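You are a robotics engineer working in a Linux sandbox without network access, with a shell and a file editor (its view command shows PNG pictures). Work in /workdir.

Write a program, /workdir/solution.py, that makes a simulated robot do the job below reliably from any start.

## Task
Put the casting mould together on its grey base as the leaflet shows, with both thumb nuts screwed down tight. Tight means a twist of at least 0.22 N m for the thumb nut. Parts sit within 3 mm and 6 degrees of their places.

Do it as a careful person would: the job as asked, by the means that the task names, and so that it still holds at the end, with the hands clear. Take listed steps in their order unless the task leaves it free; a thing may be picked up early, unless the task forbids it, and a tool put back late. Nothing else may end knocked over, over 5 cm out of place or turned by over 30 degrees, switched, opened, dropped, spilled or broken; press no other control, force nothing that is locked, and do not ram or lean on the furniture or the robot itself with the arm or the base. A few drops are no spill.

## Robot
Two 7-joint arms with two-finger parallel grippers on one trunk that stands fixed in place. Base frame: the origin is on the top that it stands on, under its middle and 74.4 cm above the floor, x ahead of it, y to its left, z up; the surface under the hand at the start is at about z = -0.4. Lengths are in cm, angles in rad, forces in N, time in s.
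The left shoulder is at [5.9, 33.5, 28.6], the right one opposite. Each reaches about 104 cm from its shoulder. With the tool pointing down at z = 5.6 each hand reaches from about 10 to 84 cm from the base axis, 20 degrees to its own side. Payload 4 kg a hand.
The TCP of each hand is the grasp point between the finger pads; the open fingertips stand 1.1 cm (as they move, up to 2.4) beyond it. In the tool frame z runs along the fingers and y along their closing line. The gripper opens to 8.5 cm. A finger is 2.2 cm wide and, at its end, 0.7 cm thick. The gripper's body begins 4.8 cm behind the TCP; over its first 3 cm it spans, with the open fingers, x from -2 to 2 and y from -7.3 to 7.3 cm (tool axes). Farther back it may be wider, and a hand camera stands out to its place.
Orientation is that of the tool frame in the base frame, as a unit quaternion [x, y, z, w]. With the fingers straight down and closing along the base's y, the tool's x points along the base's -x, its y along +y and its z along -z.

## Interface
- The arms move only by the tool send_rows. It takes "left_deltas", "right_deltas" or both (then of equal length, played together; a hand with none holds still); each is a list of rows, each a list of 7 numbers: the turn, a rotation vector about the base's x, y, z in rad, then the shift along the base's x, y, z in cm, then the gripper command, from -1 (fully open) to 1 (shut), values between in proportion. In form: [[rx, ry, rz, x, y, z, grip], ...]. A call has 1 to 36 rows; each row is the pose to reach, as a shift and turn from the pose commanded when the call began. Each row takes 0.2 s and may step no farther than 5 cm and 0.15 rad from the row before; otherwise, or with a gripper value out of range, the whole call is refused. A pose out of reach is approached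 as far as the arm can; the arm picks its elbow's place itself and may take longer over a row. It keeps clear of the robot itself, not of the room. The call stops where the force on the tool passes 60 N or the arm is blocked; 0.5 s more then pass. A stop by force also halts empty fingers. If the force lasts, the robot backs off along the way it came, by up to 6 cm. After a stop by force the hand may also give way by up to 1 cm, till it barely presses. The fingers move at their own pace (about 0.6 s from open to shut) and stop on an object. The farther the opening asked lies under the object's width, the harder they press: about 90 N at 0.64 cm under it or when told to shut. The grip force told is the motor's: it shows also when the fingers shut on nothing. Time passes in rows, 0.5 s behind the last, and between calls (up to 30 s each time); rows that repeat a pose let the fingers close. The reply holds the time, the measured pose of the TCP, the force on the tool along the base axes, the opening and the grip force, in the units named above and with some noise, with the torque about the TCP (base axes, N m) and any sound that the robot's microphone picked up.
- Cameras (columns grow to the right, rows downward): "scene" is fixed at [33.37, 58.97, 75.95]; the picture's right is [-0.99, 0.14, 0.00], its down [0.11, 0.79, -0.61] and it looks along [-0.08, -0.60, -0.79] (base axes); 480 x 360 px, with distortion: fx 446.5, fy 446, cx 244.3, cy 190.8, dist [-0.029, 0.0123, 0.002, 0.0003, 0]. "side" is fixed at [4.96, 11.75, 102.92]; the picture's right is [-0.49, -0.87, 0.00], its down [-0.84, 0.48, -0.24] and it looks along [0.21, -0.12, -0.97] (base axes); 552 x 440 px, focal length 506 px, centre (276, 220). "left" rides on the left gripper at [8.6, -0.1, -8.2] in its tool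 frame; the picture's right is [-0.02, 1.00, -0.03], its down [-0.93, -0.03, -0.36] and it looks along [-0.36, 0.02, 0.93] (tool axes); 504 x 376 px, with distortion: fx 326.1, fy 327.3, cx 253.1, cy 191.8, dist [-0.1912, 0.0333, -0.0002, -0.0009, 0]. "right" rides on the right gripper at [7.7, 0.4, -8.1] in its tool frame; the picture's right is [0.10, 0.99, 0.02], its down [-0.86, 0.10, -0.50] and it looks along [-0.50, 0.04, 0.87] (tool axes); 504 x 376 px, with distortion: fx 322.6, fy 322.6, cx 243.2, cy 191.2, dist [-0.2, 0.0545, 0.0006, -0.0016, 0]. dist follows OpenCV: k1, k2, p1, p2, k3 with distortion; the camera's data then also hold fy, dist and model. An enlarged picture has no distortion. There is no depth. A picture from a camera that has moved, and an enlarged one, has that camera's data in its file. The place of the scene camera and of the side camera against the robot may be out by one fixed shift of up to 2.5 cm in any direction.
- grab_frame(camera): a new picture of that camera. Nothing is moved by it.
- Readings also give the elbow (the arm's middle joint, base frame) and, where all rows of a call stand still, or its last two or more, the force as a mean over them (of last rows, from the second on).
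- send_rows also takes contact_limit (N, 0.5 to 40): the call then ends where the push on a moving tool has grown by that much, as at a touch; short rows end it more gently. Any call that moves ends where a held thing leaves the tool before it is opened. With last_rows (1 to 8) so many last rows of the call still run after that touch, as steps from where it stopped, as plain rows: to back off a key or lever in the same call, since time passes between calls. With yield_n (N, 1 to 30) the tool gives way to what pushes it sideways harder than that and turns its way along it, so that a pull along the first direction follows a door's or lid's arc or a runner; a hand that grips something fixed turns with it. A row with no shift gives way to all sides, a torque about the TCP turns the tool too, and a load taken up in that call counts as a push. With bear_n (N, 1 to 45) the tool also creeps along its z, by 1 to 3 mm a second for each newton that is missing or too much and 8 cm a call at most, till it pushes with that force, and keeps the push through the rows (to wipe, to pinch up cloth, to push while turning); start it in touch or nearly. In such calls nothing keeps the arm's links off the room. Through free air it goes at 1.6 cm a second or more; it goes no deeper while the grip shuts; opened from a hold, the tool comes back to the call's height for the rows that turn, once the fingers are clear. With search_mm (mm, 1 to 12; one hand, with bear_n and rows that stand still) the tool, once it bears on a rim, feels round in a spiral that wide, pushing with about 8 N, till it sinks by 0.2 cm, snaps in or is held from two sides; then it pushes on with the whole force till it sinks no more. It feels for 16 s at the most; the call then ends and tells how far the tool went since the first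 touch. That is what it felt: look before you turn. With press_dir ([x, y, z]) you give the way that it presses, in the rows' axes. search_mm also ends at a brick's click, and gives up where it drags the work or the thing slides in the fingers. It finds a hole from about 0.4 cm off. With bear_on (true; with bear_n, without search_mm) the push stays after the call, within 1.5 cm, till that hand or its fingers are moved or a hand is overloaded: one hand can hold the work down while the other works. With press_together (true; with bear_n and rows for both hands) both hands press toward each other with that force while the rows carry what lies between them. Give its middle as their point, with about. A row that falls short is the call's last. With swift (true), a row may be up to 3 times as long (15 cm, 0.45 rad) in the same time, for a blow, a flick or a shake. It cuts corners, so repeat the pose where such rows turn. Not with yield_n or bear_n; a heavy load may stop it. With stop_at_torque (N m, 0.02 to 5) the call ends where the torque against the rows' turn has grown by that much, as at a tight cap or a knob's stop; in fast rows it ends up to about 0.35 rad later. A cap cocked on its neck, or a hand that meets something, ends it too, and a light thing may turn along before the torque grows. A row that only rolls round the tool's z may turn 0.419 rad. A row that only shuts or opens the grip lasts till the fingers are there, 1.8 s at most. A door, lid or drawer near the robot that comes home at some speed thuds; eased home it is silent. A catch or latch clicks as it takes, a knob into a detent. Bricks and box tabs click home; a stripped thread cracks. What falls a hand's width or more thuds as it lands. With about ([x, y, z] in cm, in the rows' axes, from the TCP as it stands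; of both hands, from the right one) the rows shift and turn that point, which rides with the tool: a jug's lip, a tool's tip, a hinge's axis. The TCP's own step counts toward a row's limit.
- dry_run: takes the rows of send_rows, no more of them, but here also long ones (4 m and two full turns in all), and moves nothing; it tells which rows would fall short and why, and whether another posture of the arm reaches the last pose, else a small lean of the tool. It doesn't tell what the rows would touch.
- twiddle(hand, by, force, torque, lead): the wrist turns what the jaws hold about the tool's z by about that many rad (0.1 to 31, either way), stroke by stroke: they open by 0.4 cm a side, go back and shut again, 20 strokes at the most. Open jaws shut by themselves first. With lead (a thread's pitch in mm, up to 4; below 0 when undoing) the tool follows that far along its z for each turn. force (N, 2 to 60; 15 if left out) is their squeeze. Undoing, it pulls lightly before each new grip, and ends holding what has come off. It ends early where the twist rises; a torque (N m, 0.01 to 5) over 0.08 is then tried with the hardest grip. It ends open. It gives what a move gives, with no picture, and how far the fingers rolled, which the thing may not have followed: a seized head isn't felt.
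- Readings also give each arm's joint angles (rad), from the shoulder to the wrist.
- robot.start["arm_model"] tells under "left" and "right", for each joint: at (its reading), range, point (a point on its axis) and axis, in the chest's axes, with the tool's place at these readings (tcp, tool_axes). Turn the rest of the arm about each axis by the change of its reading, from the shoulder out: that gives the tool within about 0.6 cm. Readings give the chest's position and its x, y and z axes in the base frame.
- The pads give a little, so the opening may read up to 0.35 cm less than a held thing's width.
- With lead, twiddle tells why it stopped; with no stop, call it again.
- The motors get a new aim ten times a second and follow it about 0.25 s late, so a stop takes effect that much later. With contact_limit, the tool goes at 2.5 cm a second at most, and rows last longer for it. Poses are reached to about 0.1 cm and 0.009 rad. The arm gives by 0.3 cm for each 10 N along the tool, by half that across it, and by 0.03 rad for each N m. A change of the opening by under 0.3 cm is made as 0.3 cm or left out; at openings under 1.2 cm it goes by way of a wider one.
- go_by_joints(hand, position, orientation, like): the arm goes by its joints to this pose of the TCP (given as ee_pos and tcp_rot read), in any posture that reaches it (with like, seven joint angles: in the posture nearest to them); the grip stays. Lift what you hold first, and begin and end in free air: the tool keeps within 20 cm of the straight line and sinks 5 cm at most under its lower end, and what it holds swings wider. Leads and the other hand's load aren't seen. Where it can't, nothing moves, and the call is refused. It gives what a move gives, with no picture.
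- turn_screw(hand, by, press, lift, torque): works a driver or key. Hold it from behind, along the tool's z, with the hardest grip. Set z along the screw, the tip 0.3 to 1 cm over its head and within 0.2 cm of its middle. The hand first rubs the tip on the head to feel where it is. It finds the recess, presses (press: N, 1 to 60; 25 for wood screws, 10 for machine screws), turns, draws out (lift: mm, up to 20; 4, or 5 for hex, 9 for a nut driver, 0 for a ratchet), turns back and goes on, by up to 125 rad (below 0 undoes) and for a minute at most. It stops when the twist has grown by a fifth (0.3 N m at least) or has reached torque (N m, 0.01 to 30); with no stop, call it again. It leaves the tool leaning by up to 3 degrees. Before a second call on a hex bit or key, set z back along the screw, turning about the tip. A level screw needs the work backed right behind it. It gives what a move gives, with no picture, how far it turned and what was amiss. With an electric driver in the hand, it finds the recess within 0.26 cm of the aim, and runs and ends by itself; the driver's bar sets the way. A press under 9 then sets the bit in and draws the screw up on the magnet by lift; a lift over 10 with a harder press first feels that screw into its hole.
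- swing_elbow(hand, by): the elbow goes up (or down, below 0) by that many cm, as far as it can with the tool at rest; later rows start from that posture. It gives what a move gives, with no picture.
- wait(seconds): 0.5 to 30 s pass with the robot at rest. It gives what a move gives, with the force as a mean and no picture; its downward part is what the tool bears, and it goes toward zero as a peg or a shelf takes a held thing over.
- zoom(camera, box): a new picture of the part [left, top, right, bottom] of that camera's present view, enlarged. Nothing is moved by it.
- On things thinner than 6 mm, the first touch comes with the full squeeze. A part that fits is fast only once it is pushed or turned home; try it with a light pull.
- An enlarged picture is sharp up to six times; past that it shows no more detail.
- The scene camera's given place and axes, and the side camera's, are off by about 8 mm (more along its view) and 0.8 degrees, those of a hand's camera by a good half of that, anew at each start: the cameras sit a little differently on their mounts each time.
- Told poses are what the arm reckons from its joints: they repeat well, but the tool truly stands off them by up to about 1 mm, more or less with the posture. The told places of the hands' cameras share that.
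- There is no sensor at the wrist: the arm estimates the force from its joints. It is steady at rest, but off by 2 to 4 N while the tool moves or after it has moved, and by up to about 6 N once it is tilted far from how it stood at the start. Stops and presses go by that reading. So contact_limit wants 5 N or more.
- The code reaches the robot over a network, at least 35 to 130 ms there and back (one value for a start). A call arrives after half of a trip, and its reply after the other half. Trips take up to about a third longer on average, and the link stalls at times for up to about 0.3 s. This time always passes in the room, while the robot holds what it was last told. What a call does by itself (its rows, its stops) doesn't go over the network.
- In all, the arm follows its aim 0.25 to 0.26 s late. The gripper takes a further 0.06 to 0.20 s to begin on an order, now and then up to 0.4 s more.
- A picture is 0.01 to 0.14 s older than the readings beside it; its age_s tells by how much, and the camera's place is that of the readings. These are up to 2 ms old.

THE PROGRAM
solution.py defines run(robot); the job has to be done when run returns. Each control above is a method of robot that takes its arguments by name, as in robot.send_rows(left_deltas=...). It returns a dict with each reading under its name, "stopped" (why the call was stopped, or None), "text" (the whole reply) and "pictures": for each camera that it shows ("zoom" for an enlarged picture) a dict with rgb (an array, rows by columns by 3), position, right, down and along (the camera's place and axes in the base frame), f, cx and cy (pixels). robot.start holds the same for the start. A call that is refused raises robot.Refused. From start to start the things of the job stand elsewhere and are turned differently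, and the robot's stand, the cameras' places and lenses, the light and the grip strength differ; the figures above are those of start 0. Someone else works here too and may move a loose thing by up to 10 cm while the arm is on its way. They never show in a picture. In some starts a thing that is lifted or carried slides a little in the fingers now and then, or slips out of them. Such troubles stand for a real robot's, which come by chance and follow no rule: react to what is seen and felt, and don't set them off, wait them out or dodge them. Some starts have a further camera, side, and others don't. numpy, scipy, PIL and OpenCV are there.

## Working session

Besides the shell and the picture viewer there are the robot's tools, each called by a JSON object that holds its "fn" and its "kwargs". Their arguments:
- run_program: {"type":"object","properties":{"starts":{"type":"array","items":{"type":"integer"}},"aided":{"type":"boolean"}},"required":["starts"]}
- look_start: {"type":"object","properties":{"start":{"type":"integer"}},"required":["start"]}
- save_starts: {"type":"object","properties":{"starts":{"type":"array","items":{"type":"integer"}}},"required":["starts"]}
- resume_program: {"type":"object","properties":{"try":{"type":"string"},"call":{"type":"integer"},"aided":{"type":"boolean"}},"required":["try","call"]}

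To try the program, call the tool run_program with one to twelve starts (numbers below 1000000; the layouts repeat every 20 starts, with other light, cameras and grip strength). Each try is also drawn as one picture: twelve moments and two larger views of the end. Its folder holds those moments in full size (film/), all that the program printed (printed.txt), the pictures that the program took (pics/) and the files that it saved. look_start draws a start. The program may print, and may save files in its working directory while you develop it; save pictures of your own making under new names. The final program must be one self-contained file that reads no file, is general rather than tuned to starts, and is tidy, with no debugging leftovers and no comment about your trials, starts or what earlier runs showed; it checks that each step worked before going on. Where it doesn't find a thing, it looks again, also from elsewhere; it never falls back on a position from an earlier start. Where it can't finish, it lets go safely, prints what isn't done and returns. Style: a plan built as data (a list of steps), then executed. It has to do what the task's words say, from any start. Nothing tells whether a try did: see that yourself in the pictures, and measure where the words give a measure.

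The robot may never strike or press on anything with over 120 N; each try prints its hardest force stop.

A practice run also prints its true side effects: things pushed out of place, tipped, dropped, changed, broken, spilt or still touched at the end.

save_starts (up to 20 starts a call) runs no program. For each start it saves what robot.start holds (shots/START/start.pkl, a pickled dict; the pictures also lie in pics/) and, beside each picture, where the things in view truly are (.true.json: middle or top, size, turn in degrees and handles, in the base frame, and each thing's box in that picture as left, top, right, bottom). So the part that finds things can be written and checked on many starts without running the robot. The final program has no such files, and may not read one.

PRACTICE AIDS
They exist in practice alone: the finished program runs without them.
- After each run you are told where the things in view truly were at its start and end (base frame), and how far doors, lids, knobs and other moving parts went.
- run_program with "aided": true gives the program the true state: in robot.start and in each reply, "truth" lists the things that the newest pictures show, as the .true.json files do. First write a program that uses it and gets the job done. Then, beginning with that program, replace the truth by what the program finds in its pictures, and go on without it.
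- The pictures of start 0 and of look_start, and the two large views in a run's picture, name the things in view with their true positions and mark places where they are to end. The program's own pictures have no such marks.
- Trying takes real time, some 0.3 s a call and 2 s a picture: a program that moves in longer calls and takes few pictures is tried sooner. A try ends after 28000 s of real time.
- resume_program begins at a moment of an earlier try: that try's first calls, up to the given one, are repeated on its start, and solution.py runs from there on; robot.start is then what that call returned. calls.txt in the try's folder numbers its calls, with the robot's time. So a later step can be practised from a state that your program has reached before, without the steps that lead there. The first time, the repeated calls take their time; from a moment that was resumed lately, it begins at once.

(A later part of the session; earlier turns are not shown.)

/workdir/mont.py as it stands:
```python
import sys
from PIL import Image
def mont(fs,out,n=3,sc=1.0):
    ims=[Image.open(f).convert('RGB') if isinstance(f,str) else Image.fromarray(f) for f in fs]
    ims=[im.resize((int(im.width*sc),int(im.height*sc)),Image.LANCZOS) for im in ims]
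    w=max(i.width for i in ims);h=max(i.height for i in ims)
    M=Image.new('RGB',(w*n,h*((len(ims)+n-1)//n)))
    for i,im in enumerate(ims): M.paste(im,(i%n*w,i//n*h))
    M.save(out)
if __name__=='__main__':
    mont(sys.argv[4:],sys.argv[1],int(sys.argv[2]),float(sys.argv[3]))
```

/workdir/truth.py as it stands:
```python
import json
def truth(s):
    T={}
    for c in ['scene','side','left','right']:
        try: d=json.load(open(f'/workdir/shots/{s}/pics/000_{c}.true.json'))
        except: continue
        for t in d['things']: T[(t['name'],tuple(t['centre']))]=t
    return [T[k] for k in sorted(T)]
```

```bash
cd /workdir && cat src/a_geom.py src/b_kit.py
```

```text
"""Puts the casting mould together on its base, in the order of the leaflet.

The hand cameras are calibrated on the marks printed on the base. Each part is found
by fitting its edge model to pictures, is measured again in the fingers right over its
seat, is lowered by feel, and is looked at once more after it is let go.
Lengths are in cm, angles in rad, forces in N; a pose is a 4 x 4 matrix.
"""
import itertools
from collections import namedtuple
from dataclasses import dataclass

import cv2
import numpy as np
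from scipy.optimize import least_squares
from scipy.spatial.transform import Rotation

HANDS = ("left", "right")
X, Y, Z = np.eye(3)
PI = np.pi


# ---------------------------------------------------------------- poses

def shift(*offset):
    pose = np.eye(4)
    pose[:3, 3] = np.ravel(offset)
    return pose


def turn(vector):
    pose = np.eye(4)
    pose[:3, :3] = cv2.Rodrigues(np.array(vector, float))[0]
    return pose


def inverse(pose):
    return np.linalg.inv(pose)


def apply(pose, points):
    return points @ pose[:3, :3].T + pose[:3, 3]


def unit(vectors):
    return vectors / np.maximum(np.linalg.norm(vectors, axis=-1, keepdims=True), 1e-9)


def make_pose(position, axes):
    pose = shift(position)
    pose[:3, :3] = Rotation.from_matrix(np.transpose(axes)).as_matrix()
    return pose


def difference(start, end):
    """The shift and the turn from one pose to another, in the axes they are given in."""
    rotation = Rotation.from_matrix(end[:3, :3] @ start[:3, :3].T)
    return np.r_[end[:3, 3] - start[:3, 3], rotation.as_rotvec()]


def moved(pose, change):
    """The pose after a change as difference() gives it."""
    result = turn(change[3:]) @ pose
    result[:3, 3] = pose[:3, 3] + change[:3]
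    return result


def raised(pose, height):
    return shift(0, 0, height) @ pose


def distance(one, other):
    return np.linalg.norm(one[:3, 3] - other[:3, 3])


def angle(one, other):
    return np.linalg.norm(difference(one, other)[3:])


def yaw_of(pose):
    return np.arctan2(pose[1, 0], pose[0, 0])


# ---------------------------------------------------------------- solids

class Box(namedtuple("Box", "pose half corner")):
    """A box whose edges along its z are rounded by `corner`."""

    def at(self, pose):
        return Box(pose @ self.pose, self.half, self.corner)

    def gap(self, points):
        """Signed distance of points from the surface."""
        out = np.abs((points - self.pose[:3, 3]) @ self.pose[:3, :3]) - self.half
        flat = out[:, :2] + self.corner
        side = np.hypot(*np.maximum(flat, 0).T) + np.minimum(flat.max(1), 0) - self.corner
        return (np.hypot(np.maximum(side, 0), np.maximum(out[:, 2], 0))
                + np.minimum(np.maximum(side, out[:, 2]), 0))

    def hides(self, points, eye, grow):
        """Which points the box, grown by so much, hides from the eye."""
        start = (points - self.pose[:3, 3]) @ self.pose[:3, :3]
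        ray = (eye - points) @ self.pose[:3, :3] + 1e-12
        half = self.half + grow
        near, far = (-half - start) / ray, (half - start) / ray
        enter = np.maximum(np.minimum(near, far).max(1), 0)
        return enter < np.minimum(np.maximum(near, far).min(1), 1)


def box(xs, ys, zs, corner=0.0):
    ends = np.array([xs, ys, zs], float)
    return Box(shift(ends.mean(1)), np.abs(ends[:, 1] - ends[:, 0]) / 2, corner)


def column(x, y, radius, zs):
    return box((x - radius, x + radius), (y - radius, y + radius), zs, radius)


# ---------------------------------------------------------------- edge models
# An edge sample is a row of: point, tangent, the two faces' normals, the edge's radius.

def rectangle(half_x, half_y, corner=0.0, middle=(0, 0)):
    """An outline, counter-clockwise."""
    points = []
    for quarter, signs in enumerate(((1, 1), (-1, 1), (-1, -1), (1, -1))):
        for a in (quarter + np.linspace(0, 1, 7 if corner else 1)) * PI / 2:
            points.append(np.multiply(signs, (half_x - corner, half_y - corner))
                          + corner * np.array([np.cos(a), np.sin(a)]))
    return np.array(points) + middle


def circle(radius, middle=(0, 0), count=48):
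    a = np.arange(count) * 2 * PI / count
    return radius * np.c_[np.cos(a), np.sin(a)] + middle


def sides(outline):
    """The start, length, direction and outward normal of each side of an outline."""
    starts = np.c_[outline, np.zeros(len(outline))]
    spans = np.roll(starts, -1, 0) - starts
    return list(zip(starts, np.linalg.norm(spans, axis=1), unit(spans), np.cross(unit(spans), Z)))


def rim(outline, z, step, facing=1, radius=0.0, flat=False):
    """Samples round a level outline; a flat one is seen from every side, like print."""
    rows, owed = [], 0.5
    for start, length, along, outward in sides(outline):
        owed += length / step
        count, owed = int(owed), owed % 1
        for i in range(count):
            point = start + along * length * (i + 1) / (count + 1) + z * Z
            rows.append(np.r_[point, along, facing * Z, -facing * Z if flat else outward, radius])
    return rows


def prism(outline, bottom, top, step, radius):
    """Samples of all edges of an outline drawn out along z."""
    rows = rim(outline, top, step, 1, radius) + rim(outline, bottom, step, -1, radius)
    faces = sides(outline)
    for (*_, before), (start, _, _, after) in zip(faces[-1:] + faces, faces):
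        rounded = radius if np.cross(before, after)[2] > 0.9 else 0.0
        for z in np.linspace(bottom, top, int((top - bottom) / step) + 3)[1:-1]:
            rows.append(np.r_[start + z * Z, Z, before, after, rounded])
    return rows


def stood_up(rows):
    """Samples of a plate drawn in the x-y plane, stood upright."""
    rows = np.array(rows)
    vectors = rows[:, :12].reshape(-1, 3) @ turn(PI / 2 * X)[:3, :3].T
    return list(np.c_[vectors.reshape(-1, 12), rows[:, 12]])


def mirrored(right_half):
    right_half = np.array(right_half, float)
    return np.r_[right_half, right_half[::-1] * (-1, 1)]


class Shape:
    """Edge samples and solid boxes of a thing, scaled to the size of this kit."""

    def __init__(self, edges, boxes, scale=1.0):
        edges = np.array(edges)
        self.points, self.radii = edges[:, :3] * scale, edges[:, 12:] * scale
        self.tangents, self.first, self.second = edges[:, 3:6], edges[:, 6:9], edges[:, 9:12]
        self.boxes = [Box(shift(b.pose[:3, 3] * scale), b.half * scale, b.corner * scale)
                      for b in boxes]
        self.half = np.abs(self.points).max(0)
        self.reach = np.linalg.norm(self.points, axis=1).max()

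    def solids(self, pose):
        return [b.at(pose) for b in self.boxes]

    def contour(self, pose, eye):
        """The points, tangents and weights of the edges that show from the eye."""
        eye = apply(inverse(pose), eye)
        view = unit(eye - self.points)
        first, second = (self.first * view).sum(1) > 0, (self.second * view).sum(1) > 0
        outline = first != second
        keep = outline | (first & ((self.first * self.second).sum(1) < 0.5))
        outline, view, tangents = outline[keep], view[keep], self.tangents[keep]
        points, outward = self.points[keep], (self.first + self.second)[keep]
        shown = np.linalg.norm(np.cross(tangents, view), axis=1) > 0.2
        for b in self.boxes:
            shown &= ~b.hides(points, eye, -0.01 - 0.3 * b.corner * (X + Y))
        across = unit(np.cross(tangents, view))
        across *= np.sign((across * outward).sum(1))[:, None]
        bulge = np.where(outline[:, None], across, unit(outward))
        points = points + self.radii[keep] * (bulge - outward)
        return (apply(pose, points[shown]), tangents[shown] @ pose[:3, :3].T,
                np.where(outline, 1.0, 0.25)[shown])


# ---------------------------------------------------------------- the kit
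# Proportions of the parts. The kit's size is one factor on them, measured at each start.
# A part's origin is its middle; the base's is the middle of its top, with x along the studs.

BASE_THICKNESS, STUD_X, STUD_TOP, PEG_TOP = 1.8, 7.568, 5.525, 0.79
CORE_AT, POST_AT, WALL_TOP = 2.45, 4.9, 4.0
RACK_FLOOR, RACK_TOP, RACK_PITCH = 0.64, 1.36, 2.9
NUT_RADIUS, NUT_HALF = 1.2, 0.4
BOTH = (1, -1)


def base_model():
    edges = prism(rectangle(9.25, 6.84, 0.5), -BASE_THICKNESS, 0, 0.7, 0.07)
    marks = [rectangle(4.512, 0.191), rectangle(0.191, 4.512)]
    boxes = [box((-9.25, 9.25), (-6.84, 6.84), (-BASE_THICKNESS, 0), 0.5)]
    for i in BOTH:
        ring, square, stud = (i * CORE_AT, i * CORE_AT), (i * CORE_AT, -i * CORE_AT), (i * STUD_X, 0)
        marks += [circle(1.559, ring), circle(1.339, ring),
                  rectangle(1.433, 1.433, 0.26, square), rectangle(1.2125, 1.2125, 0, square)]
        marks += [rectangle(0.845, 0.845, 0, (i * POST_AT, j * POST_AT)) for j in BOTH]
        edges += prism(circle(0.3, stud, 24), 0, STUD_TOP - 0.08, 0.3, 0.0)
        boxes += [column(*stud, 0.3, (0, STUD_TOP)), column(*ring, 0.4, (0, PEG_TOP)),
                  column(*square, 0.4, (0, PEG_TOP))]
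    return edges + [row for mark in marks for row in rim(mark, 0, 0.35, flat=True)], boxes


def round_core_model():
    return prism(circle(1.585), -0.88, 0.88, 0.12, 0.1), [column(0, 0, 1.585, (-0.88, 0.88))]


def square_core_model():
    return (prism(rectangle(1.455, 1.455, 0.32), -0.88, 0.88, 0.14, 0.1),
            [box((-1.455, 1.455), (-1.455, 1.455), (-0.88, 0.88), 0.32)])


def post_model():
    face = np.array([(0.8, -0.25), (0.4, -0.25), (0.4, 0.25), (0.8, 0.25), (0.8, 0.8)])
    outline = np.vstack([face @ turn(i * PI / 2 * Z)[:2, :2].T for i in range(4)])
    ribs = [box((0.25 * i, 0.8 * i), (0.25 * j, 0.8 * j), (-2.5, 2.5)) for i in BOTH for j in BOTH]
    edges = prism(outline, -2.5, 2.5, 0.3, 0.035)
    edges += rim(outline, 2.5, 0.17, 1, 0.035) + rim(outline, -2.5, 0.17, -1, 0.035)
    return edges, ribs + [box((-0.4, 0.4), (-0.4, 0.4), (-2.5, 2.5))]


def plate_model(right_half, blocks):
    boxes = [box((i * x0, i * x1), (-0.2, 0.2), zs) for x0, x1, *zs in blocks
             for i in (BOTH if x0 > 0 else (1,))]
    return stood_up(prism(mirrored(right_half), -0.2, 0.2, 0.18, 0.035)), boxes


def wall_model():
    return plate_model([(4.45, -2), (4.45, 2), (0.25, 2), (0.25, 1.05)],
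                       [(-4.45, 4.45, -2, 1.05), (0.25, 4.45, -2, 2)])


def blue_divider_model():
    return plate_model([(4.65, -2), (4.65, 1.11), (5.63, 1.11), (5.63, 2), (0.26, 2), (0.26, -0.04)],
                       [(-4.65, 4.65, -2, -0.04), (0.26, 4.65, -2, 2), (0.26, 5.63, 1.11, 2)])


def yellow_divider_model():
    return plate_model([(0.26, 0.04), (0.26, -2), (4.65, -2), (4.65, 1.11), (5.63, 1.11), (5.63, 2)],
                       [(-4.65, 4.65, 0.04, 2), (0.26, 4.65, -2, 2), (-5.63, 5.63, 1.11, 2)])


def collar_model():
    edges = prism(rectangle(8.68, 5.865, 0.66), -0.4, 0.4, 0.35, 0.04)
    edges += prism(rectangle(4.585, 4.585)[::-1], -0.4, 0.4, 0.35, 0.04)
    boxes = []
    for i in BOTH:
        edges += rim(circle(0.38, (i * STUD_X, 0)), 0.4, 0.12, flat=True)
        boxes += [box((4.585 * i, 8.68 * i), (-5.865, 5.865), (-0.4, 0.4)),
                  box((-8, 8), (4.585 * i, 5.865 * i), (-0.4, 0.4))]
    return edges, boxes


def nut_model():
    edges = prism(circle(NUT_RADIUS), -NUT_HALF, NUT_HALF, 0.1, 0.08)
    return (edges + rim(circle(0.32), NUT_HALF, 0.06, flat=True),
            [column(0, 0, NUT_RADIUS, (-NUT_HALF, NUT_HALF))])


@dataclass(frozen=True)
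class Colour:
    """Ranges of hue (degrees), saturation and brightness, with the base's grey at 90."""
    hue: tuple = (0, 360)
    saturation: tuple = (0, 1)
    brightness: float = 0

    def mask(self, rgb):
        hue, saturation, value = cv2.split(cv2.cvtColor(rgb, cv2.COLOR_RGB2HSV))
        return (((hue - self.hue[0]) % 360 <= self.hue[1] - self.hue[0]) & (value > self.brightness)
                & (saturation >= self.saturation[0]) & (saturation <= self.saturation[1]))


@dataclass(frozen=True)
class Kind:
    """A sort of part. `turns`: in how many turns about its z it looks the same (0: in all)."""
    name: str
    model: object
    colour: Colour
    turns: int
    plate: bool = False


MAT = Colour((165, 260), (0.08, 1))
PAPER = Colour(saturation=(0, 0.2), brightness=100)
ROUND_CORE = Kind("round core", round_core_model, Colour((315, 358), (0.22, 0.6)), 0)
SQUARE_CORE = Kind("square core", square_core_model, Colour((85, 165), (0.12, 0.6)), 4)
POST = Kind("corner post", post_model, Colour(saturation=(0, 0.35), brightness=70), 4)
WALL = Kind("mould wall", wall_model, Colour(saturation=(0, 0.17), brightness=135), 2, True)
BLUE_DIVIDER = Kind("blue divider", blue_divider_model, Colour((200, 240), (0.34, 1)), 2, True)
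YELLOW_DIVIDER = Kind("yellow divider", yellow_divider_model, Colour((34, 62), (0.38, 1), 120), 2, True)
COLLAR = Kind("pouring collar", collar_model, Colour((8, 35), (0.42, 1)), 2)
NUT = Kind("thumb nut", nut_model, Colour((28, 62), (0.4, 1)), 0)
```

```bash
cd /workdir && cat src/c_vision.py src/d_arm.py
```

```text
# ---------------------------------------------------------------- pictures

def lookup(image, pixels):
    pixels = pixels.astype(np.float32)
    return cv2.remap(image, pixels[..., 0], pixels[..., 1], cv2.INTER_LINEAR,
                     borderMode=cv2.BORDER_REPLICATE)


def edge_field(image, faint=3.0):
    """For each pixel, the doubled direction of its gradient; about 1 long on a clear edge."""
    gx = cv2.Sobel(image, cv2.CV_32F, 1, 0, scale=1 / 8)
    gy = cv2.Sobel(image, cv2.CV_32F, 0, 1, scale=1 / 8)
    xx, yy, xy = (gx * gx).sum(2), (gy * gy).sum(2), (gx * gy).sum(2)
    level = cv2.dilate(xx + yy, np.ones((3, 3))) + faint ** 2
    return np.dstack([xx - yy, 2 * xy]) / level[..., None]


def doubled(normals):
    return np.c_[normals[:, 0] ** 2 - normals[:, 1] ** 2, 2 * normals[:, 0] * normals[:, 1]]


class Picture:
    """A picture with its camera: `told` is the camera's given pose, `pose` the corrected one."""

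    def __init__(self, data, correction=np.eye(4), balance=1.0, fingers=()):
        self.rgb = (np.asarray(data["rgb"]) * balance).astype(np.float32)
        self.told = make_pose(data["position"], [data["right"], data["down"], data["along"]])
        self.pose = self.told @ correction
        self.eye = self.pose[:3, 3]
        self.focal = np.array([data["f"], data.get("fy", data["f"])])
        self.centre = np.array([data["cx"], data["cy"]]) - 0.5
        self.lens = np.array(data.get("dist", np.zeros(5)), float)
        self.size = np.array(self.rgb.shape[1::-1])
        self.fingers = list(fingers)

    def project(self, points, pose=None):
        pose = self.pose if pose is None else pose
        local = (points - pose[:3, 3]) @ pose[:3, :3]
        depth = np.maximum(local[..., 2], 1e-3)
        x, y = local[..., 0] / depth, local[..., 1] / depth
        k1, k2, p1, p2, k3 = self.lens
        r2 = np.minimum(x * x + y * y, 1.6)
        gain = 1 + r2 * (k1 + r2 * (k2 + r2 * k3)) + 2 * np.clip(p1 * y + p2 * x, -0.01, 0.01)
        return np.stack([x * gain + p2 * r2, y * gain + p1 * r2], -1) * self.focal + self.centre

    def contains(self, pixels, border=3):
        return ((pixels > border) & (pixels < self.size - 1 - border)).all(-1)

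    def shows(self, points, others=()):
        shown = self.contains(self.project(points))
        for solid in [*self.fingers, *others]:
            shown &= ~solid.hides(points, self.eye, 0.04)
        return shown


class Trace:
    """The edges of a shape at a pose, as one picture should show them."""

    def __init__(self, shape, pose, picture, others, pivot):
        points, tangents, weights = shape.contour(pose, picture.eye)
        shown = picture.shows(points, others)
        points, tangents = points[shown], tangents[shown]
        self.picture, self.weights = picture, weights[shown]
        self.share = self.weights.sum() / max(weights.sum(), 1)
        self.pixels = picture.project(points)
        along = unit(picture.project(points + 0.01 * tangents) - self.pixels)
        self.along, self.normals = along, along[:, ::-1] * (1, -1)
        self.zoom = picture.focal[0] / np.linalg.norm(pose[:3, 3] - picture.eye)
        axes = pivot[:3, :3].T
        motions = [*axes, *(np.cross(axis, points - pivot[:3, 3]) for axis in axes)]
        self.flow = np.stack([picture.project(points + 1e-3 * m) - self.pixels
                              for m in motions], -1) * 1e3

    def offsets(self, window):
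        """How far off, in pixels, the picture has an edge by each sample (nan for none)."""
        steps = np.arange(-np.ceil(window) - 1.5, np.ceil(window) + 1.6, 0.5)
        line = self.pixels[:, None] + steps[:, None] * self.normals[:, None]
        colours = sum(lookup(self.picture.rgb, line + t * self.along[:, None])
                      for t in (-1.5, 0, 1.5)) / 6
        rise = colours[:, 4:] + colours[:, 3:-1] - colours[:, 1:-3] - colours[:, :-4]
        slope = np.linalg.norm(rise, axis=2)
        before, here, after, steps = slope[:, :-2], slope[:, 1:-1], slope[:, 2:], steps[3:-3]
        peaks = (here >= before) & (here >= after) & (here > 5)
        merit = peaks * np.sqrt(here) * np.exp(-(steps / window) ** 2)
        best = np.arange(len(merit)), merit.argmax(1)
        bend = np.minimum(before[best] - 2 * here[best] + after[best], -1e-6)
        found = steps[best[1]] + 0.25 * (before[best] - after[best]) / bend
        return np.where(merit[best] > 0, found, np.nan)


Fit = namedtuple("Fit", "pose support share")


def traces_of(shape, pose, pictures, others, pivot):
    traces = [Trace(shape, pose, picture, others, pivot) for picture in pictures]
    return [trace for trace in traces if len(trace.weights) >= 6]


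def nudged(pose, pivot, change):
    return pivot @ shift(change[:3]) @ turn(change[3:]) @ inverse(pivot) @ pose


def roughly(shape, pose, pictures, slack, others=(), pivot=None):
    """Searches within the slack (shifts and turns in the pivot's axes) for the best pose."""
    pivot = pose if pivot is None else pivot
    traces = traces_of(shape, pose, pictures, others, pivot)
    if not traces:
        return pose
    random, slack = np.random.default_rng(0), np.array(slack, float)
    fields = [edge_field(cv2.GaussianBlur(t.picture.rgb, (0, 0), 0.7)) for t in traces]
    changes = np.r_[np.zeros((1, 6)), random.uniform(-1, 1, (3000, 6)) * slack]
    for spread in (0.12, 0.06, 0.03):
        scores = 0
        for trace, field in zip(traces, fields):
            some = slice(None, None, len(trace.weights) // 200 + 1)
            flow = trace.flow[some]
            sweep = np.median(np.linalg.norm(flow * slack, axis=(1, 2)))
            field = cv2.GaussianBlur(field, (0, 0), np.clip(0.5 * spread * sweep, 1, 12))
            pixels = trace.pixels[some] + np.tensordot(changes, flow, (1, 2))
            wanted = doubled(trace.normals[some]) * trace.weights[some, None]
            scores = scores + np.tensordot(lookup(field, pixels), wanted)
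        best = changes[np.argsort(-scores)[:20]]
        changes = np.r_[best, np.repeat(best, 50, 0) + random.normal(0, 0.6, (1000, 6)) * spread * slack]
    return nudged(pose, pivot, best[0])


def closely(shape, pose, pictures, slack, others=(), pivot=None):
    """Draws a pose that is about right onto the edges in the pictures."""
    pivot = pose if pivot is None else pivot
    stiffness = np.diag(1 / np.maximum(slack, 1e-6) ** 2)
    change = np.zeros(6)
    for reach in (0.15, 0.08, 0.05, 0.04):
        traces = traces_of(shape, nudged(pose, pivot, change), pictures, others, pivot)
        if not traces:
            return Fit(pose, 0.0, 0.0)
        windows = [max(1.5, reach * trace.zoom) for trace in traces]
        misses = np.concatenate([t.offsets(w) / w for t, w in zip(traces, windows)])
        rates = np.concatenate([np.einsum("ni,nij->nj", t.normals, t.flow) / w
                                for t, w in zip(traces, windows)])
        weights = np.concatenate([trace.weights for trace in traces])
        misses, step = np.nan_to_num(misses, nan=1e3), np.zeros(6)
        for width in (1.0, 0.7, 0.5, 0.4, 0.4):
            trust = weights / (1 + ((misses - rates @ step) / width) ** 2) ** 2
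            step = np.linalg.solve(rates.T * trust @ rates + stiffness,
                                   rates.T @ (trust * misses) - stiffness @ change)
        change += step
    support = np.average(np.abs(misses - rates @ step) < 0.6, weights=weights)
    return Fit(nudged(pose, pivot, change), support, max(trace.share for trace in traces))


def fit(shape, pose, pictures, slack, others=(), pivot=None):
    pivot = pose if pivot is None else pivot
    pose = roughly(shape, pose, pictures, slack, others, pivot)
    return closely(shape, pose, pictures, slack, others, pivot)


# ---------------------------------------------------------------- the arms

DOWN = turn(PI * Y)
WIDEST = 8.5


class Setback(Exception):
    """An attempt failed in a way that another one may mend."""


def fingertip(opening):
    """How far the fingertips stand beyond the TCP."""
    return np.sqrt(5.75 ** 2 - (opening / 2 - 0.55) ** 2) - 3.33


def finger_boxes(opening):
    tip, pad = fingertip(opening), opening / 2
    tiers = [(1.1, pad, pad + 0.75, tip, tip - 1.8), (1.1, pad, pad + 1.45, tip - 1.8, tip - 3.7),
             (1.4, pad, pad + 3.1, tip - 3.7, tip - 5.6), (1.95, 0.8, pad + 1.4, tip - 3.9, -7.0),
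             (0.9, 3.0, 6.2 + pad / 4, tip - 5.6, -9.0)]
    return [box((-x, x), (i * y0, i * y1), zs) for x, y0, y1, *zs in tiers for i in BOTH]


def skin(boxes, step):
    """Points all over the boxes, as balls (x, y, z, radius) without size."""
    points = []
    for b in boxes:
        axes = [np.linspace(-h, h, int(2 * h / step) + 2) for h in b.half]
        grid = np.stack(np.meshgrid(*axes), -1).reshape(-1, 3)
        grid = apply(b.pose, grid[(np.abs(grid) > b.half - 1e-6).any(1)])
        points.append(grid[b.gap(grid) < 0.2 * b.corner + 1e-3])
    points = np.vstack(points)
    return np.c_[points, np.zeros(len(points))]


def carried(poses, balls):
    """The balls, given in a frame, at each of that frame's poses."""
    return np.vstack([np.c_[apply(pose, balls[:, :3]), balls[:, 3]] for pose in poses])


def clearance(balls, solids, enough=3.0):
    """The least gap between balls and solids, as far as it is under `enough`."""
    low = (balls[:, :3] - balls[:, 3:]).min(0) - enough
    high = (balls[:, :3] + balls[:, 3:]).max(0) + enough
    for solid in solids:
        middle, span = solid.pose[:3, 3], np.abs(solid.pose[:3, :3]) @ solid.half
        if (middle + span > low).all() and (middle - span < high).all():
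            near = balls[(np.abs(balls[:, :3] - middle) < span + balls[:, 3:] + enough).all(1)]
            if len(near):
                enough = min(enough, (solid.gap(near[:, :3]) - near[:, 3]).min())
    return enough


class Chain:
    """The kinematics of one arm."""

    def __init__(self, model, chest):
        self.limits = np.array(model["range"])
        self.points, self.axes = np.array(model["point"]) + chest, unit(np.array(model["axis"]))
        self.tcp = make_pose(np.add(model["tcp"], chest), model["tool_axes"])
        upright = self.frames(-np.array([model["at"]]))[0]
        self.tcp = upright[6] @ self.tcp
        self.points = np.array([apply(f, p) for f, p in zip(upright, self.points)])
        self.axes = np.round([f[:3, :3] @ a for f, a in zip(upright, self.axes)])

    def frames(self, joints):
        """How each link is displaced, for each row of joint angles."""
        frame, frames = np.eye(4), []
        for point, axis, angles in zip(self.points, self.axes, joints.T):
            step = np.tile(np.eye(4), (len(angles), 1, 1))
            step[:, :3, :3] = Rotation.from_rotvec(angles[:, None] * axis).as_matrix()
            step[:, :3, 3] = point - step[:, :3, :3] @ point
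            frame = frame @ step
            frames.append(frame)
        return np.stack(frames, 1)

    def tools(self, joints):
        return self.frames(joints)[:, 6] @ self.tcp

    def balls(self, joints):
        """Balls that cover the arm from above the shoulder to the gripper's palm."""
        frames = self.frames(np.atleast_2d(joints))
        shoulder, elbow, wrist = (frames[:, i, :3] @ np.r_[self.points[i], 1] for i in (1, 3, 5))
        tcp = (frames[:, 6] @ self.tcp)[:, :3, 3]
        balls = [(elbow, 6.0), (wrist, 5.0)]
        balls += [(shoulder + t * (elbow - shoulder), 4.9) for t in np.linspace(0.25, 0.9, 7)]
        balls += [(elbow + t * (wrist - elbow), 4.3) for t in np.linspace(0.15, 0.85, 6)]
        balls += [(wrist + t * (tcp - wrist), 4.2) for t in np.linspace(0.12, 0.66, 6)]
        return np.vstack([np.c_[middle, np.full(len(middle), r)] for middle, r in balls])

    def postures(self, pose):
        """Joint angles for a pose, for several elbow places and both wrist flips, and their costs."""
        swivel = np.repeat([0, -0.3, 0.3, -0.6, 0.6, -1.0, 1.0], 2)
        flip, sign = np.resize(BOTH, len(swivel)), self.axes[:, 2]
        upper, fore = np.diff(self.points[[1, 3, 5], 2])
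        goal = apply(pose @ inverse(self.tcp), self.points[5])
        aim = np.tile(goal - np.r_[self.points[0, :2], self.points[1, 2]], (len(swivel), 1))
        for _ in range(3):
            bend = np.arccos(np.clip(((aim ** 2).sum(1) - upper ** 2 - fore ** 2) / (2 * upper * fore), -1, 1))
            out, aside = fore * np.sin(bend) * [np.cos(swivel), sign[2] * np.sin(swivel)]
            radial = np.sqrt(np.maximum((aim[:, :2] ** 2).sum(1) - aside ** 2, 0))
            joints = np.c_[sign[0] * (np.arctan2(aim[:, 1], aim[:, 0]) - np.arctan2(aside, radial)),
                           np.arctan2(radial, aim[:, 2]) - np.arctan2(out, upper + fore * np.cos(bend)),
                           swivel, bend]
            forearm = self.frames(joints)[:, 3]
            miss = goal - forearm[:, :3] @ np.r_[self.points[5], 1]
            aim += miss
        w = forearm[:, :3, :3].transpose(0, 2, 1) @ pose[:3, :3] @ self.tcp[:3, :3].T
        joints = np.c_[joints, sign[4] * np.arctan2(flip * w[:, 1, 2], flip * w[:, 0, 2]),
                       flip * np.arccos(np.clip(w[:, 2, 2], -1, 1)),
                       sign[6] * np.arctan2(flip * w[:, 2, 1], -flip * w[:, 2, 0])]
        spare = np.minimum(joints - self.limits[:, 0], self.limits[:, 1] - joints).min(1)
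        cost = (0.6 * np.abs(swivel) + 0.2 * np.abs(joints[:, 4]) + 4 * np.maximum(0.3 - spare, 0)
                + 3 * np.maximum(0.35 - np.abs(joints[:, 5]), 0) + 2 * np.maximum(0.9 - bend, 0))
        possible = (spare > 0.06) & (bend > 0.4) & (np.linalg.norm(miss, axis=1) < 0.3)
        return joints, np.where(possible, cost, np.inf)


class Hand:
    """One arm with its gripper and camera."""

    def __init__(self, robot, name, readings):
        self.robot, self.name, self.readings = robot, name, readings
        self.chain = Chain(robot.start["arm_model"][name], robot.start["chest position"])
        self.lens = Picture(robot.start["pictures"][name])
        self.told_mount = inverse(self.pose) @ self.lens.told
        self.correction, self.balance = np.eye(4), 1.0
        self.asked = WIDEST

    def read(self, what):
        return np.array(self.readings[f"{self.name}_{what}"])

    @property
    def pose(self):
        return shift(self.read("ee_pos")) @ turn(Rotation.from_quat(self.read("tcp_rot")).as_rotvec())

    @property
    def joints(self):
        return self.read("joint angles")

    @property
    def opening(self):
        return float(self.read("width"))

    @property
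    def mount(self):
        return self.told_mount @ self.correction

    def balls(self, opening, step):
        """Balls, in the tool's frame, that cover the fingers and the cameras on the wrist."""
        camera = np.r_[apply(self.mount, -1.2 * Z), 3.0]
        housing = [(5.6, y, -16.3, 2.4) for y in (-3, 0, 3)]
        return np.vstack([skin(finger_boxes(opening), step), camera, housing])

    def call(self, control, **arguments):
        reply = getattr(self.robot, control)(**arguments)
        self.readings.update({key: value for key, value in reply.items() if key.startswith(HANDS)})
        return reply

    def send(self, changes, **options):
        grip = float(np.clip(1 - 2 * self.asked / WIDEST, -1, 1))
        rows = [[*map(float, change[3:]), *map(float, change[:3]), grip] for change in changes]
        return self.call("send_rows", **{f"{self.name}_deltas": rows}, **options)

    def move(self, goal, step=2.5, **options):
        """Goes straight to a pose, in rows of about `step`."""
        change = difference(self.pose, goal)
        count = int(max(np.linalg.norm(change[:3]) / step, np.linalg.norm(change[3:]) / 0.1)) + 1
        return self.send(np.linspace(0, change, min(count, 36) + 1)[1:], **options)

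    def grip(self, opening):
        self.asked = opening
        return self.send(np.zeros((1, 6)))

    def swing(self, goal, joints):
        """Goes to a pose by the joints."""
        try:
            return self.call("go_by_joints", hand=self.name, position=goal[:3, 3].tolist(),
                             orientation=Rotation.from_matrix(goal[:3, :3]).as_quat().tolist(),
                             like=joints.tolist())
        except self.robot.Refused as refusal:
            raise Setback(f"the {self.name} arm refused a move: {refusal}") from None

    def picture(self, low=(0, 0), high=(1, 1)):
        """An enlarged picture of a part of the view, given in shares of its width and height."""
        corners = np.r_[low * self.lens.size, high * self.lens.size]
        data = self.call("zoom", camera=self.name, box=corners.tolist())["pictures"]["zoom"]
        picture = Picture(data, self.correction, self.balance)
        tool = self.tool_in(picture)
        picture.fingers = [b.at(tool) for b in finger_boxes(self.opening)]
        return picture

    def picture_of(self, points, border):
        """A picture that the points fill, with so many cm round them."""
        camera = self.pose @ self.mount
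        around = points[:, None] + border * np.r_[camera[:3, :2].T, -camera[:3, :2].T]
        shares = np.clip(self.lens.project(around.reshape(-1, 3), camera) / self.lens.size, 0, 1)
        half = np.clip(np.ptp(shares, axis=0).max() / 2, 0.1, 0.5)
        middle = np.clip((shares.min(0) + shares.max(0)) / 2, half, 1 - half)
        return self.picture(middle - half, middle + half)

    def tool_in(self, picture):
        """The tool's pose at the time of a picture."""
        return picture.told @ inverse(self.told_mount)
```

```bash
cd /workdir && cat src/e_find.py dev/env.py dev/tail_gather.py dev/t4.py
```

```text
# ---------------------------------------------------------------- calibration

def calibrate(sightings, scale):
    """The base's pose, the kit's scale and each camera's correction.

    A sighting is (hand, told camera pose, base pose in that camera for the given scale).
    """
    def unpack(x):
        return (shift(x[:3]) @ turn(x[3] * Z), x[4],
                {name: moved(np.eye(4), x[5 + 6 * i:11 + 6 * i]) for i, name in enumerate(HANDS)})

    def misses(x):
        base, size, corrections = unpack(x)
        errors = [x[5:] / np.repeat([0.6, 0.01, 0.6, 0.01, 0.04], 3)]
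        for name, told, seen in sightings:
            arm_error = shift(BOTH[HANDS.index(name)] * x[17:])
            seen = shift(seen[:3, 3] * (size / scale - 1)) @ seen
            errors.append(difference(base, arm_error @ told @ corrections[name] @ seen)
                          / (0.035, 0.035, 0.02, 0.003, 0.003, 0.0015))
        return np.concatenate(errors)

    first = sightings[0][1] @ sightings[0][2]
    guess = np.r_[first[:3, 3], yaw_of(first), scale, np.zeros(15)]
    return unpack(least_squares(misses, guess, loss="soft_l1", x_scale="jac").x)


# ---------------------------------------------------------------- finding things

WORKSPACE = np.array([(-18.0, -58.0), (64.0, 66.0)])


class TopView:
    """Pictures taken from one place, laid onto a level plane."""

    def __init__(self, pictures, height, cell, area):
        self.origin, self.cell = area[0], cell
        xs, ys = (np.arange(low, high, cell, dtype=np.float32) for low, high in np.transpose(area))
        self.points = np.dstack([*np.meshgrid(xs, ys), np.full((len(ys), len(xs)), height)])
        self.rgb = np.zeros(self.points.shape, np.float32)
        self.seen = np.zeros(self.points.shape[:2], bool)
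        for picture in pictures:
            pixels = picture.project(self.points)
            inside = picture.contains(pixels, 1)
            softness = 0.35 * cell * picture.focal[0] / (picture.eye[2] - height)
            self.rgb[inside] = lookup(cv2.GaussianBlur(picture.rgb, (0, 0), softness), pixels)[inside]
            self.seen |= inside
        inner = cv2.erode(self.seen.astype(np.uint8), np.ones((3, 3)))
        self.field = cv2.GaussianBlur(edge_field(self.rgb, 4.0) * inner[..., None], (0, 0), 0.8)

    def matches(self, shape, poses, level, colour=None):
        """(score, pose) of the places where the shape's edges at that level show, best first."""
        half = int(shape.reach / self.cell) + 2
        span = np.arange(-half, half + 1) * self.cell
        grid = np.dstack([*np.meshgrid(span, span), np.full((len(span),) * 2, level - 0.05)])
        tinted = None if colour is None else colour.mask(self.rgb).astype(np.float32)
        best, which = np.zeros(self.seen.shape, np.float32), np.zeros(self.seen.shape, int)
        for index, pose in enumerate(poses):
            points, tangents, _ = shape.contour(pose, 1e4 * Z)
            on_top = np.abs(points[:, 2] - level) < 0.2
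            cells = np.round(points[on_top, :2] / self.cell).astype(int) + half
            stencil = np.zeros((len(span), len(span), 2), np.float32)
            np.add.at(stencil, (cells[:, 1], cells[:, 0]), -doubled(tangents[on_top]) / len(cells))
            score = sum(cv2.filter2D(self.field[..., i], -1, stencil[..., i], borderType=0) for i in (0, 1))
            if colour is not None:
                face = np.min([b.gap(grid.reshape(-1, 3)) for b in shape.solids(pose)], 0) < 0
                face = (face / max(face.sum(), 1)).reshape(grid.shape[:2]).astype(np.float32)
                score *= np.minimum(1.5 * cv2.filter2D(tinted, -1, face, borderType=0), 1)
            which[score > best] = index
            best = np.maximum(best, score)
        apart = np.ones((2 * int(1.5 / self.cell) + 1,) * 2)
        peaks = np.argwhere((best == cv2.dilate(best, apart)) & (best > 0.22))
        found = [(best[row, col], shift(*self.points[row, col, :2], 0) @ poses[which[row, col]])
                 for row, col in peaks]
        return sorted(found, key=lambda match: -match[0])


def area_around(point, reach):
    return np.clip([point[:2] - reach, point[:2] + reach], *WORKSPACE)


def spun(pose, turns, step):
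    """The pose at all yaws that look different."""
    count = int(np.ceil(2 * PI / turns / step)) if turns else 1
    return [turn(2 * PI / max(turns, 1) * i / count * Z) @ pose for i in range(count)]


def spot_base(stops, height):
    """The base's rough pose and scale, from groups of pictures with a place each."""
    found = []
    for pictures in stops:
        view = TopView(pictures, height, 0.25, area_around(pictures[0].eye, 36))
        for scale in np.arange(1.0, 1.5, 0.05):
            shape = Shape(*base_model(), scale)
            found += [(*match, scale, shape, pictures)
                      for match in view.matches(shape, spun(shift(height * Z), 2, 0.08), height)[:1]]
    fits = [(fit(shape, pose, pictures, (0.6, 0.6, 1.2, 0, 0, 0.06)), scale)
            for _, pose, scale, shape, pictures in sorted(found, key=lambda match: -match[0])[:3]]
    return max(fits, key=lambda pair: pair[0].support, default=(Fit(None, 0, 0), 1))


def grey_of(base, scale, picture):
    """The colour that the base's grey top has in a picture."""
    points = apply(base, np.c_[circle(6.1 * scale), np.zeros(48)])
    return np.median(lookup(picture.rgb, picture.project(points[picture.shows(points)])[None])[0], 0)


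def spot_mat(stops, table):
    """The mat's frame (on its far edge), its extent along that edge, and the leaflet's place."""
    views = [TopView(pictures, table, 0.5, WORKSPACE) for pictures in stops]
    points = views[0].points
    clear = [view.seen & ~np.any([f.hides(points.reshape(-1, 3), pictures[0].eye, 0.3)
                                  for f in pictures[0].fingers], 0).reshape(view.seen.shape)
             for view, pictures in zip(views, stops)]

    def patch(colour, within=True):
        votes = sum(colour.mask(view.rgb) & seen for view, seen in zip(views, clear))
        mask = ((votes > 0.4 * sum(clear)) & within).astype(np.uint8)
        _, labels = cv2.connectedComponents(cv2.morphologyEx(mask, cv2.MORPH_OPEN, np.ones((3, 3))))
        sizes = np.bincount(labels.ravel(), minlength=2)
        return points[labels == 1 + sizes[1:].argmax()]

    mat = patch(MAT)
    if len(mat) < 4000:
        raise Setback("the mat was not found")
    hull = cv2.convexHull(mat[:, :2].astype(np.float32))[:, 0]
    frames = [turn(yaw * Z) for yaw in np.arange(-0.5, 0.5, 0.005)]
    frame = min(frames, key=lambda f: np.ptp(hull @ f[:2, :2], axis=0).prod())
    (_, right), (far, left) = np.percentile(apply(inverse(frame), mat)[:, :2], (0.2, 99.8), axis=0)
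    frame = frame @ shift(far, 0, 0)
    x, y, _ = np.moveaxis(apply(inverse(frame), points), -1, 0)
    paper = apply(inverse(frame), patch(PAPER, (x > 1) & (x < 13) & (y > right + 5) & (y < left)))
    if len(paper) < 300:
        return frame, (right, left), (2.0, right + 18, left - 5)
    (foot, start), (_, end) = np.percentile(paper[:, :2], (2, 98), axis=0)
    return frame, (right, left), (foot, min(start, end - 43) - 1.5, max(end, start + 43) + 1.5)

import os
os.environ['OMP_NUM_THREADS']=os.environ['OPENBLAS_NUM_THREADS']='1'
import sys,glob,pickle,time; sys.path.insert(0,'/workdir')
for _f in sorted(glob.glob('/workdir/src/*.py')): exec(compile(open(_f).read(),_f,'exec'))
from truth import truth
from mont import mont
np.set_printoptions(suppress=True,linewidth=160,precision=3)
def overlay(shape,pose,p,others=(),im=None):
    t=Trace(shape,pose,p,others,pose)
    if im is None: im=cv2.resize(p.rgb.clip(0,255).astype(np.uint8),None,fx=2,fy=2,interpolation=cv2.INTER_CUBIC)
    for u,w in zip(t.pixels,t.weights): cv2.circle(im,tuple(((u*2+.5)*16).astype(int)),24,(255,0,0) if w==1 else (255,255,0),-1,cv2.LINE_AA,4)
    return im

import pickle,time
LOG=[]
def log(*a): open('log.txt','a').write(' '.join(map(str,a))+'\n')
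def run(robot):
    np.set_printoptions(suppress=True,linewidth=160,precision=3)
    rd=dict(robot.start); H={h:Hand(robot,h,rd) for h in HANDS}
    def look(h,eye,at):
        z=unit(np.subtract(at,eye)*1.); best=None
        for yaw in np.arange(12)*PI/6:
            x=unit(np.cross([np.cos(yaw),np.sin(yaw),0],z)); T=make_pose(eye,[x,np.cross(z,x),z])@inverse(h.mount)
            q,c=h.chain.postures(T); c=c+np.abs(q-h.joints).max(1)
            for i in np.argsort(c):
                if c[i]<99 and (best is None or c[i]<best[0]):
                    b=h.chain.balls(q[i])
                    if (b[:,1]-b[:,3]-.2*(b[:,0]-6)).min()>-39: best=(c[i],T,q[i])
        if best is None: log('none',eye); return
        try: r=h.swing(*best[1:])
        except Setback as e: log(e); return
        log(h.name,eye,best[2],h.joints,r['stopped'])
        time.sleep(.2)
        D=[]
        for b in([0,0,262,196],[242,0,504,196],[0,180,262,376],[242,180,504,376]):
            D.append(dict(robot.zoom(camera=h.name,box=b)['pictures']['zoom']))
        LOG.append((h.name,'survey',D))
    L,R=H['left'],H['right']
    def park(h,q): h.swing(h.chain.tools(np.array([q]))[0],np.array(q))
    park(L,[-.9,.05,0,1.75,0,1.3,L.joints[6]])
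    look(R,(32,-14,40),(30,-24,0)); look(R,(22,-8,38),(10,-14,0)); look(R,(32,5,40),(34,5,0))
    b=[t for t in robot.start['truth'] if t['name']=='mould base'][0]; B=np.r_[b['centre'][:2],1.8]
    def cal(h):
        for j7,tilt,d in((2.4,0,20),(2.4,0,12),(1.2,.5,11),(0,0,12),(0,-.45,14),(-1.6,.2,12)):
            C=[]
            for yaw in np.arange(24)*PI/12:
              for lean in(0,.3,.6):
                T=shift(B)@turn(lean*np.cross(Z,unit((B-h.chain.points[0])*[1,1,0])))@turn(yaw*Z)@DOWN@turn(tilt*Y); T[2,3]+=d
                q,c=h.chain.postures(T); c=c+3*np.abs(q[:,6]-j7)+2*lean; i=c.argmin(); C.append((c[i],T,q[i]))
            c,T,q=min(C,key=lambda c:c[0])
            if c>9: log('no cal');continue
            try: r=h.swing(T,q)
            except Setback as e: log(e,q); continue
            log(h.name,'cal',q,h.joints,r['stopped'])
            time.sleep(.2)
            h.picture_of(B[None],9); LOG.append((h.name,'cal',[KEEP[0]]))
    KEEP=[0]; z=robot.zoom
    def zoom(**k):
        r=z(**k); KEEP[0]=dict(r['pictures']['zoom']); return r
    robot.zoom=zoom
    cal(R)
    R.move(raised(R.pose,6))
    cmd=R.pose
    for d in([0,0,-2],[.03,0,0],[.03,0,0],[-.03,0,0],[-.03,0,0],[0,.03,0],[0,-.03,0],[0,0,-.3],[0,0,-1],[0,0,0],[0,0,1],[0,0,0]):
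        p=R.pose; R.move(shift(d)@p,.3); log('step',d,difference(p,R.pose),R.joints,R.read('contact_force'))
    park(R,[.5,.05,0,1.75,0,1.3,R.joints[6]])
    look(L,(30,34,40),(30,32,0)); look(L,(22,10,38),(10,14,0))
    cal(L)
    pickle.dump(LOG,open('data.pkl','wb'))
from env import *
CAL=pickle.load(open('cal2.pkl','rb'))
for s in (0,3,7,10,11,15):
    D=pickle.load(open(f'/workdir/runs/007_start{s}/data.pkl','rb')); B,k,C,W=CAL[s]; table=B[2,3]-1.8*k
    class R: start=pickle.load(open(f'/workdir/shots/{s}/start.pkl','rb'))
    H={h:Hand(R,h,R.start) for h in HANDS}
    def mk(d,h,cal=True):
        p=Picture(d,C[h],90/W[h]) if cal else Picture(d); p.fingers=[b.at(H[h].tool_in(p)) for b in finger_boxes(8.5)]; return p
    t=time.time(); f,sc=spot_base([[mk(d,h,False) for d in L] for h,tag,L in D if tag=='survey'][2:3],1.8); print('==',s,f.pose[:3,3]-B[:3,3],round(yaw_of(f.pose)-yaw_of(B),2),round(f.support,2),round(sc,2),round(k,2),round(time.time()-t,1))
    stops=[[mk(d,h) for d in L] for h,tag,L in D if tag=='survey']
    t=time.time(); fr,e,l=spot_mat(stops,table); print('mat',fr[:2,3],round(np.degrees(yaw_of(fr)),1),np.array(e),np.array(l),round(time.time()-t,1))
    for K in (ROUND_CORE,SQUARE_CORE,POST,WALL,BLUE_DIVIDER,YELLOW_DIVIDER,COLLAR,NUT):
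        t=time.time(); S=Shape(*K.model(),k); z=table+S.half[2]+K.plate*RACK_FLOOR*k; r=np.linalg.norm(S.half[:2]); cell=np.clip(r/30,.12,.3); F=[]
        M=[(*m,st) for st in stops for m in TopView(st,z+S.half[2],cell,area_around(st[0].eye,36)).matches(S,spun(shift(z*Z),K.turns,2*cell/r),z+S.half[2],K.colour)[:6]]
        for sc,P,st in sorted(M,key=lambda m:-m[0]):
            if any(distance(P,f.pose)<1.5 and f.support>.6 for f,_ in F): continue
            f=fit(S,P,st,[.25,.25,.1,0,0,.3/r],[box((-99,99),(-99,99),(-9,table+RACK_TOP*k))] if K.plate else ()); F.append((f,sc))
        T=[np.array(t_['centre'][:2]) for t_ in truth(s) if t_['name']==K.name]
        err=lambda f:min([np.linalg.norm(f.pose[:2,3]-c) for c in T]+[99])
        print(K.name[:9],round(time.time()-t,1),'OK',' '.join('%.2f/%.2f'%(sc,f.support) for f,sc in F if err(f)<.4),'| other',' '.join('%.2f/%.2f(%d,%d)'%(sc,f.support,*f.pose[:2,3]) for f,sc in sorted(F,key=lambda a:-a[0].support) if err(f)>=.4)[:75])
```

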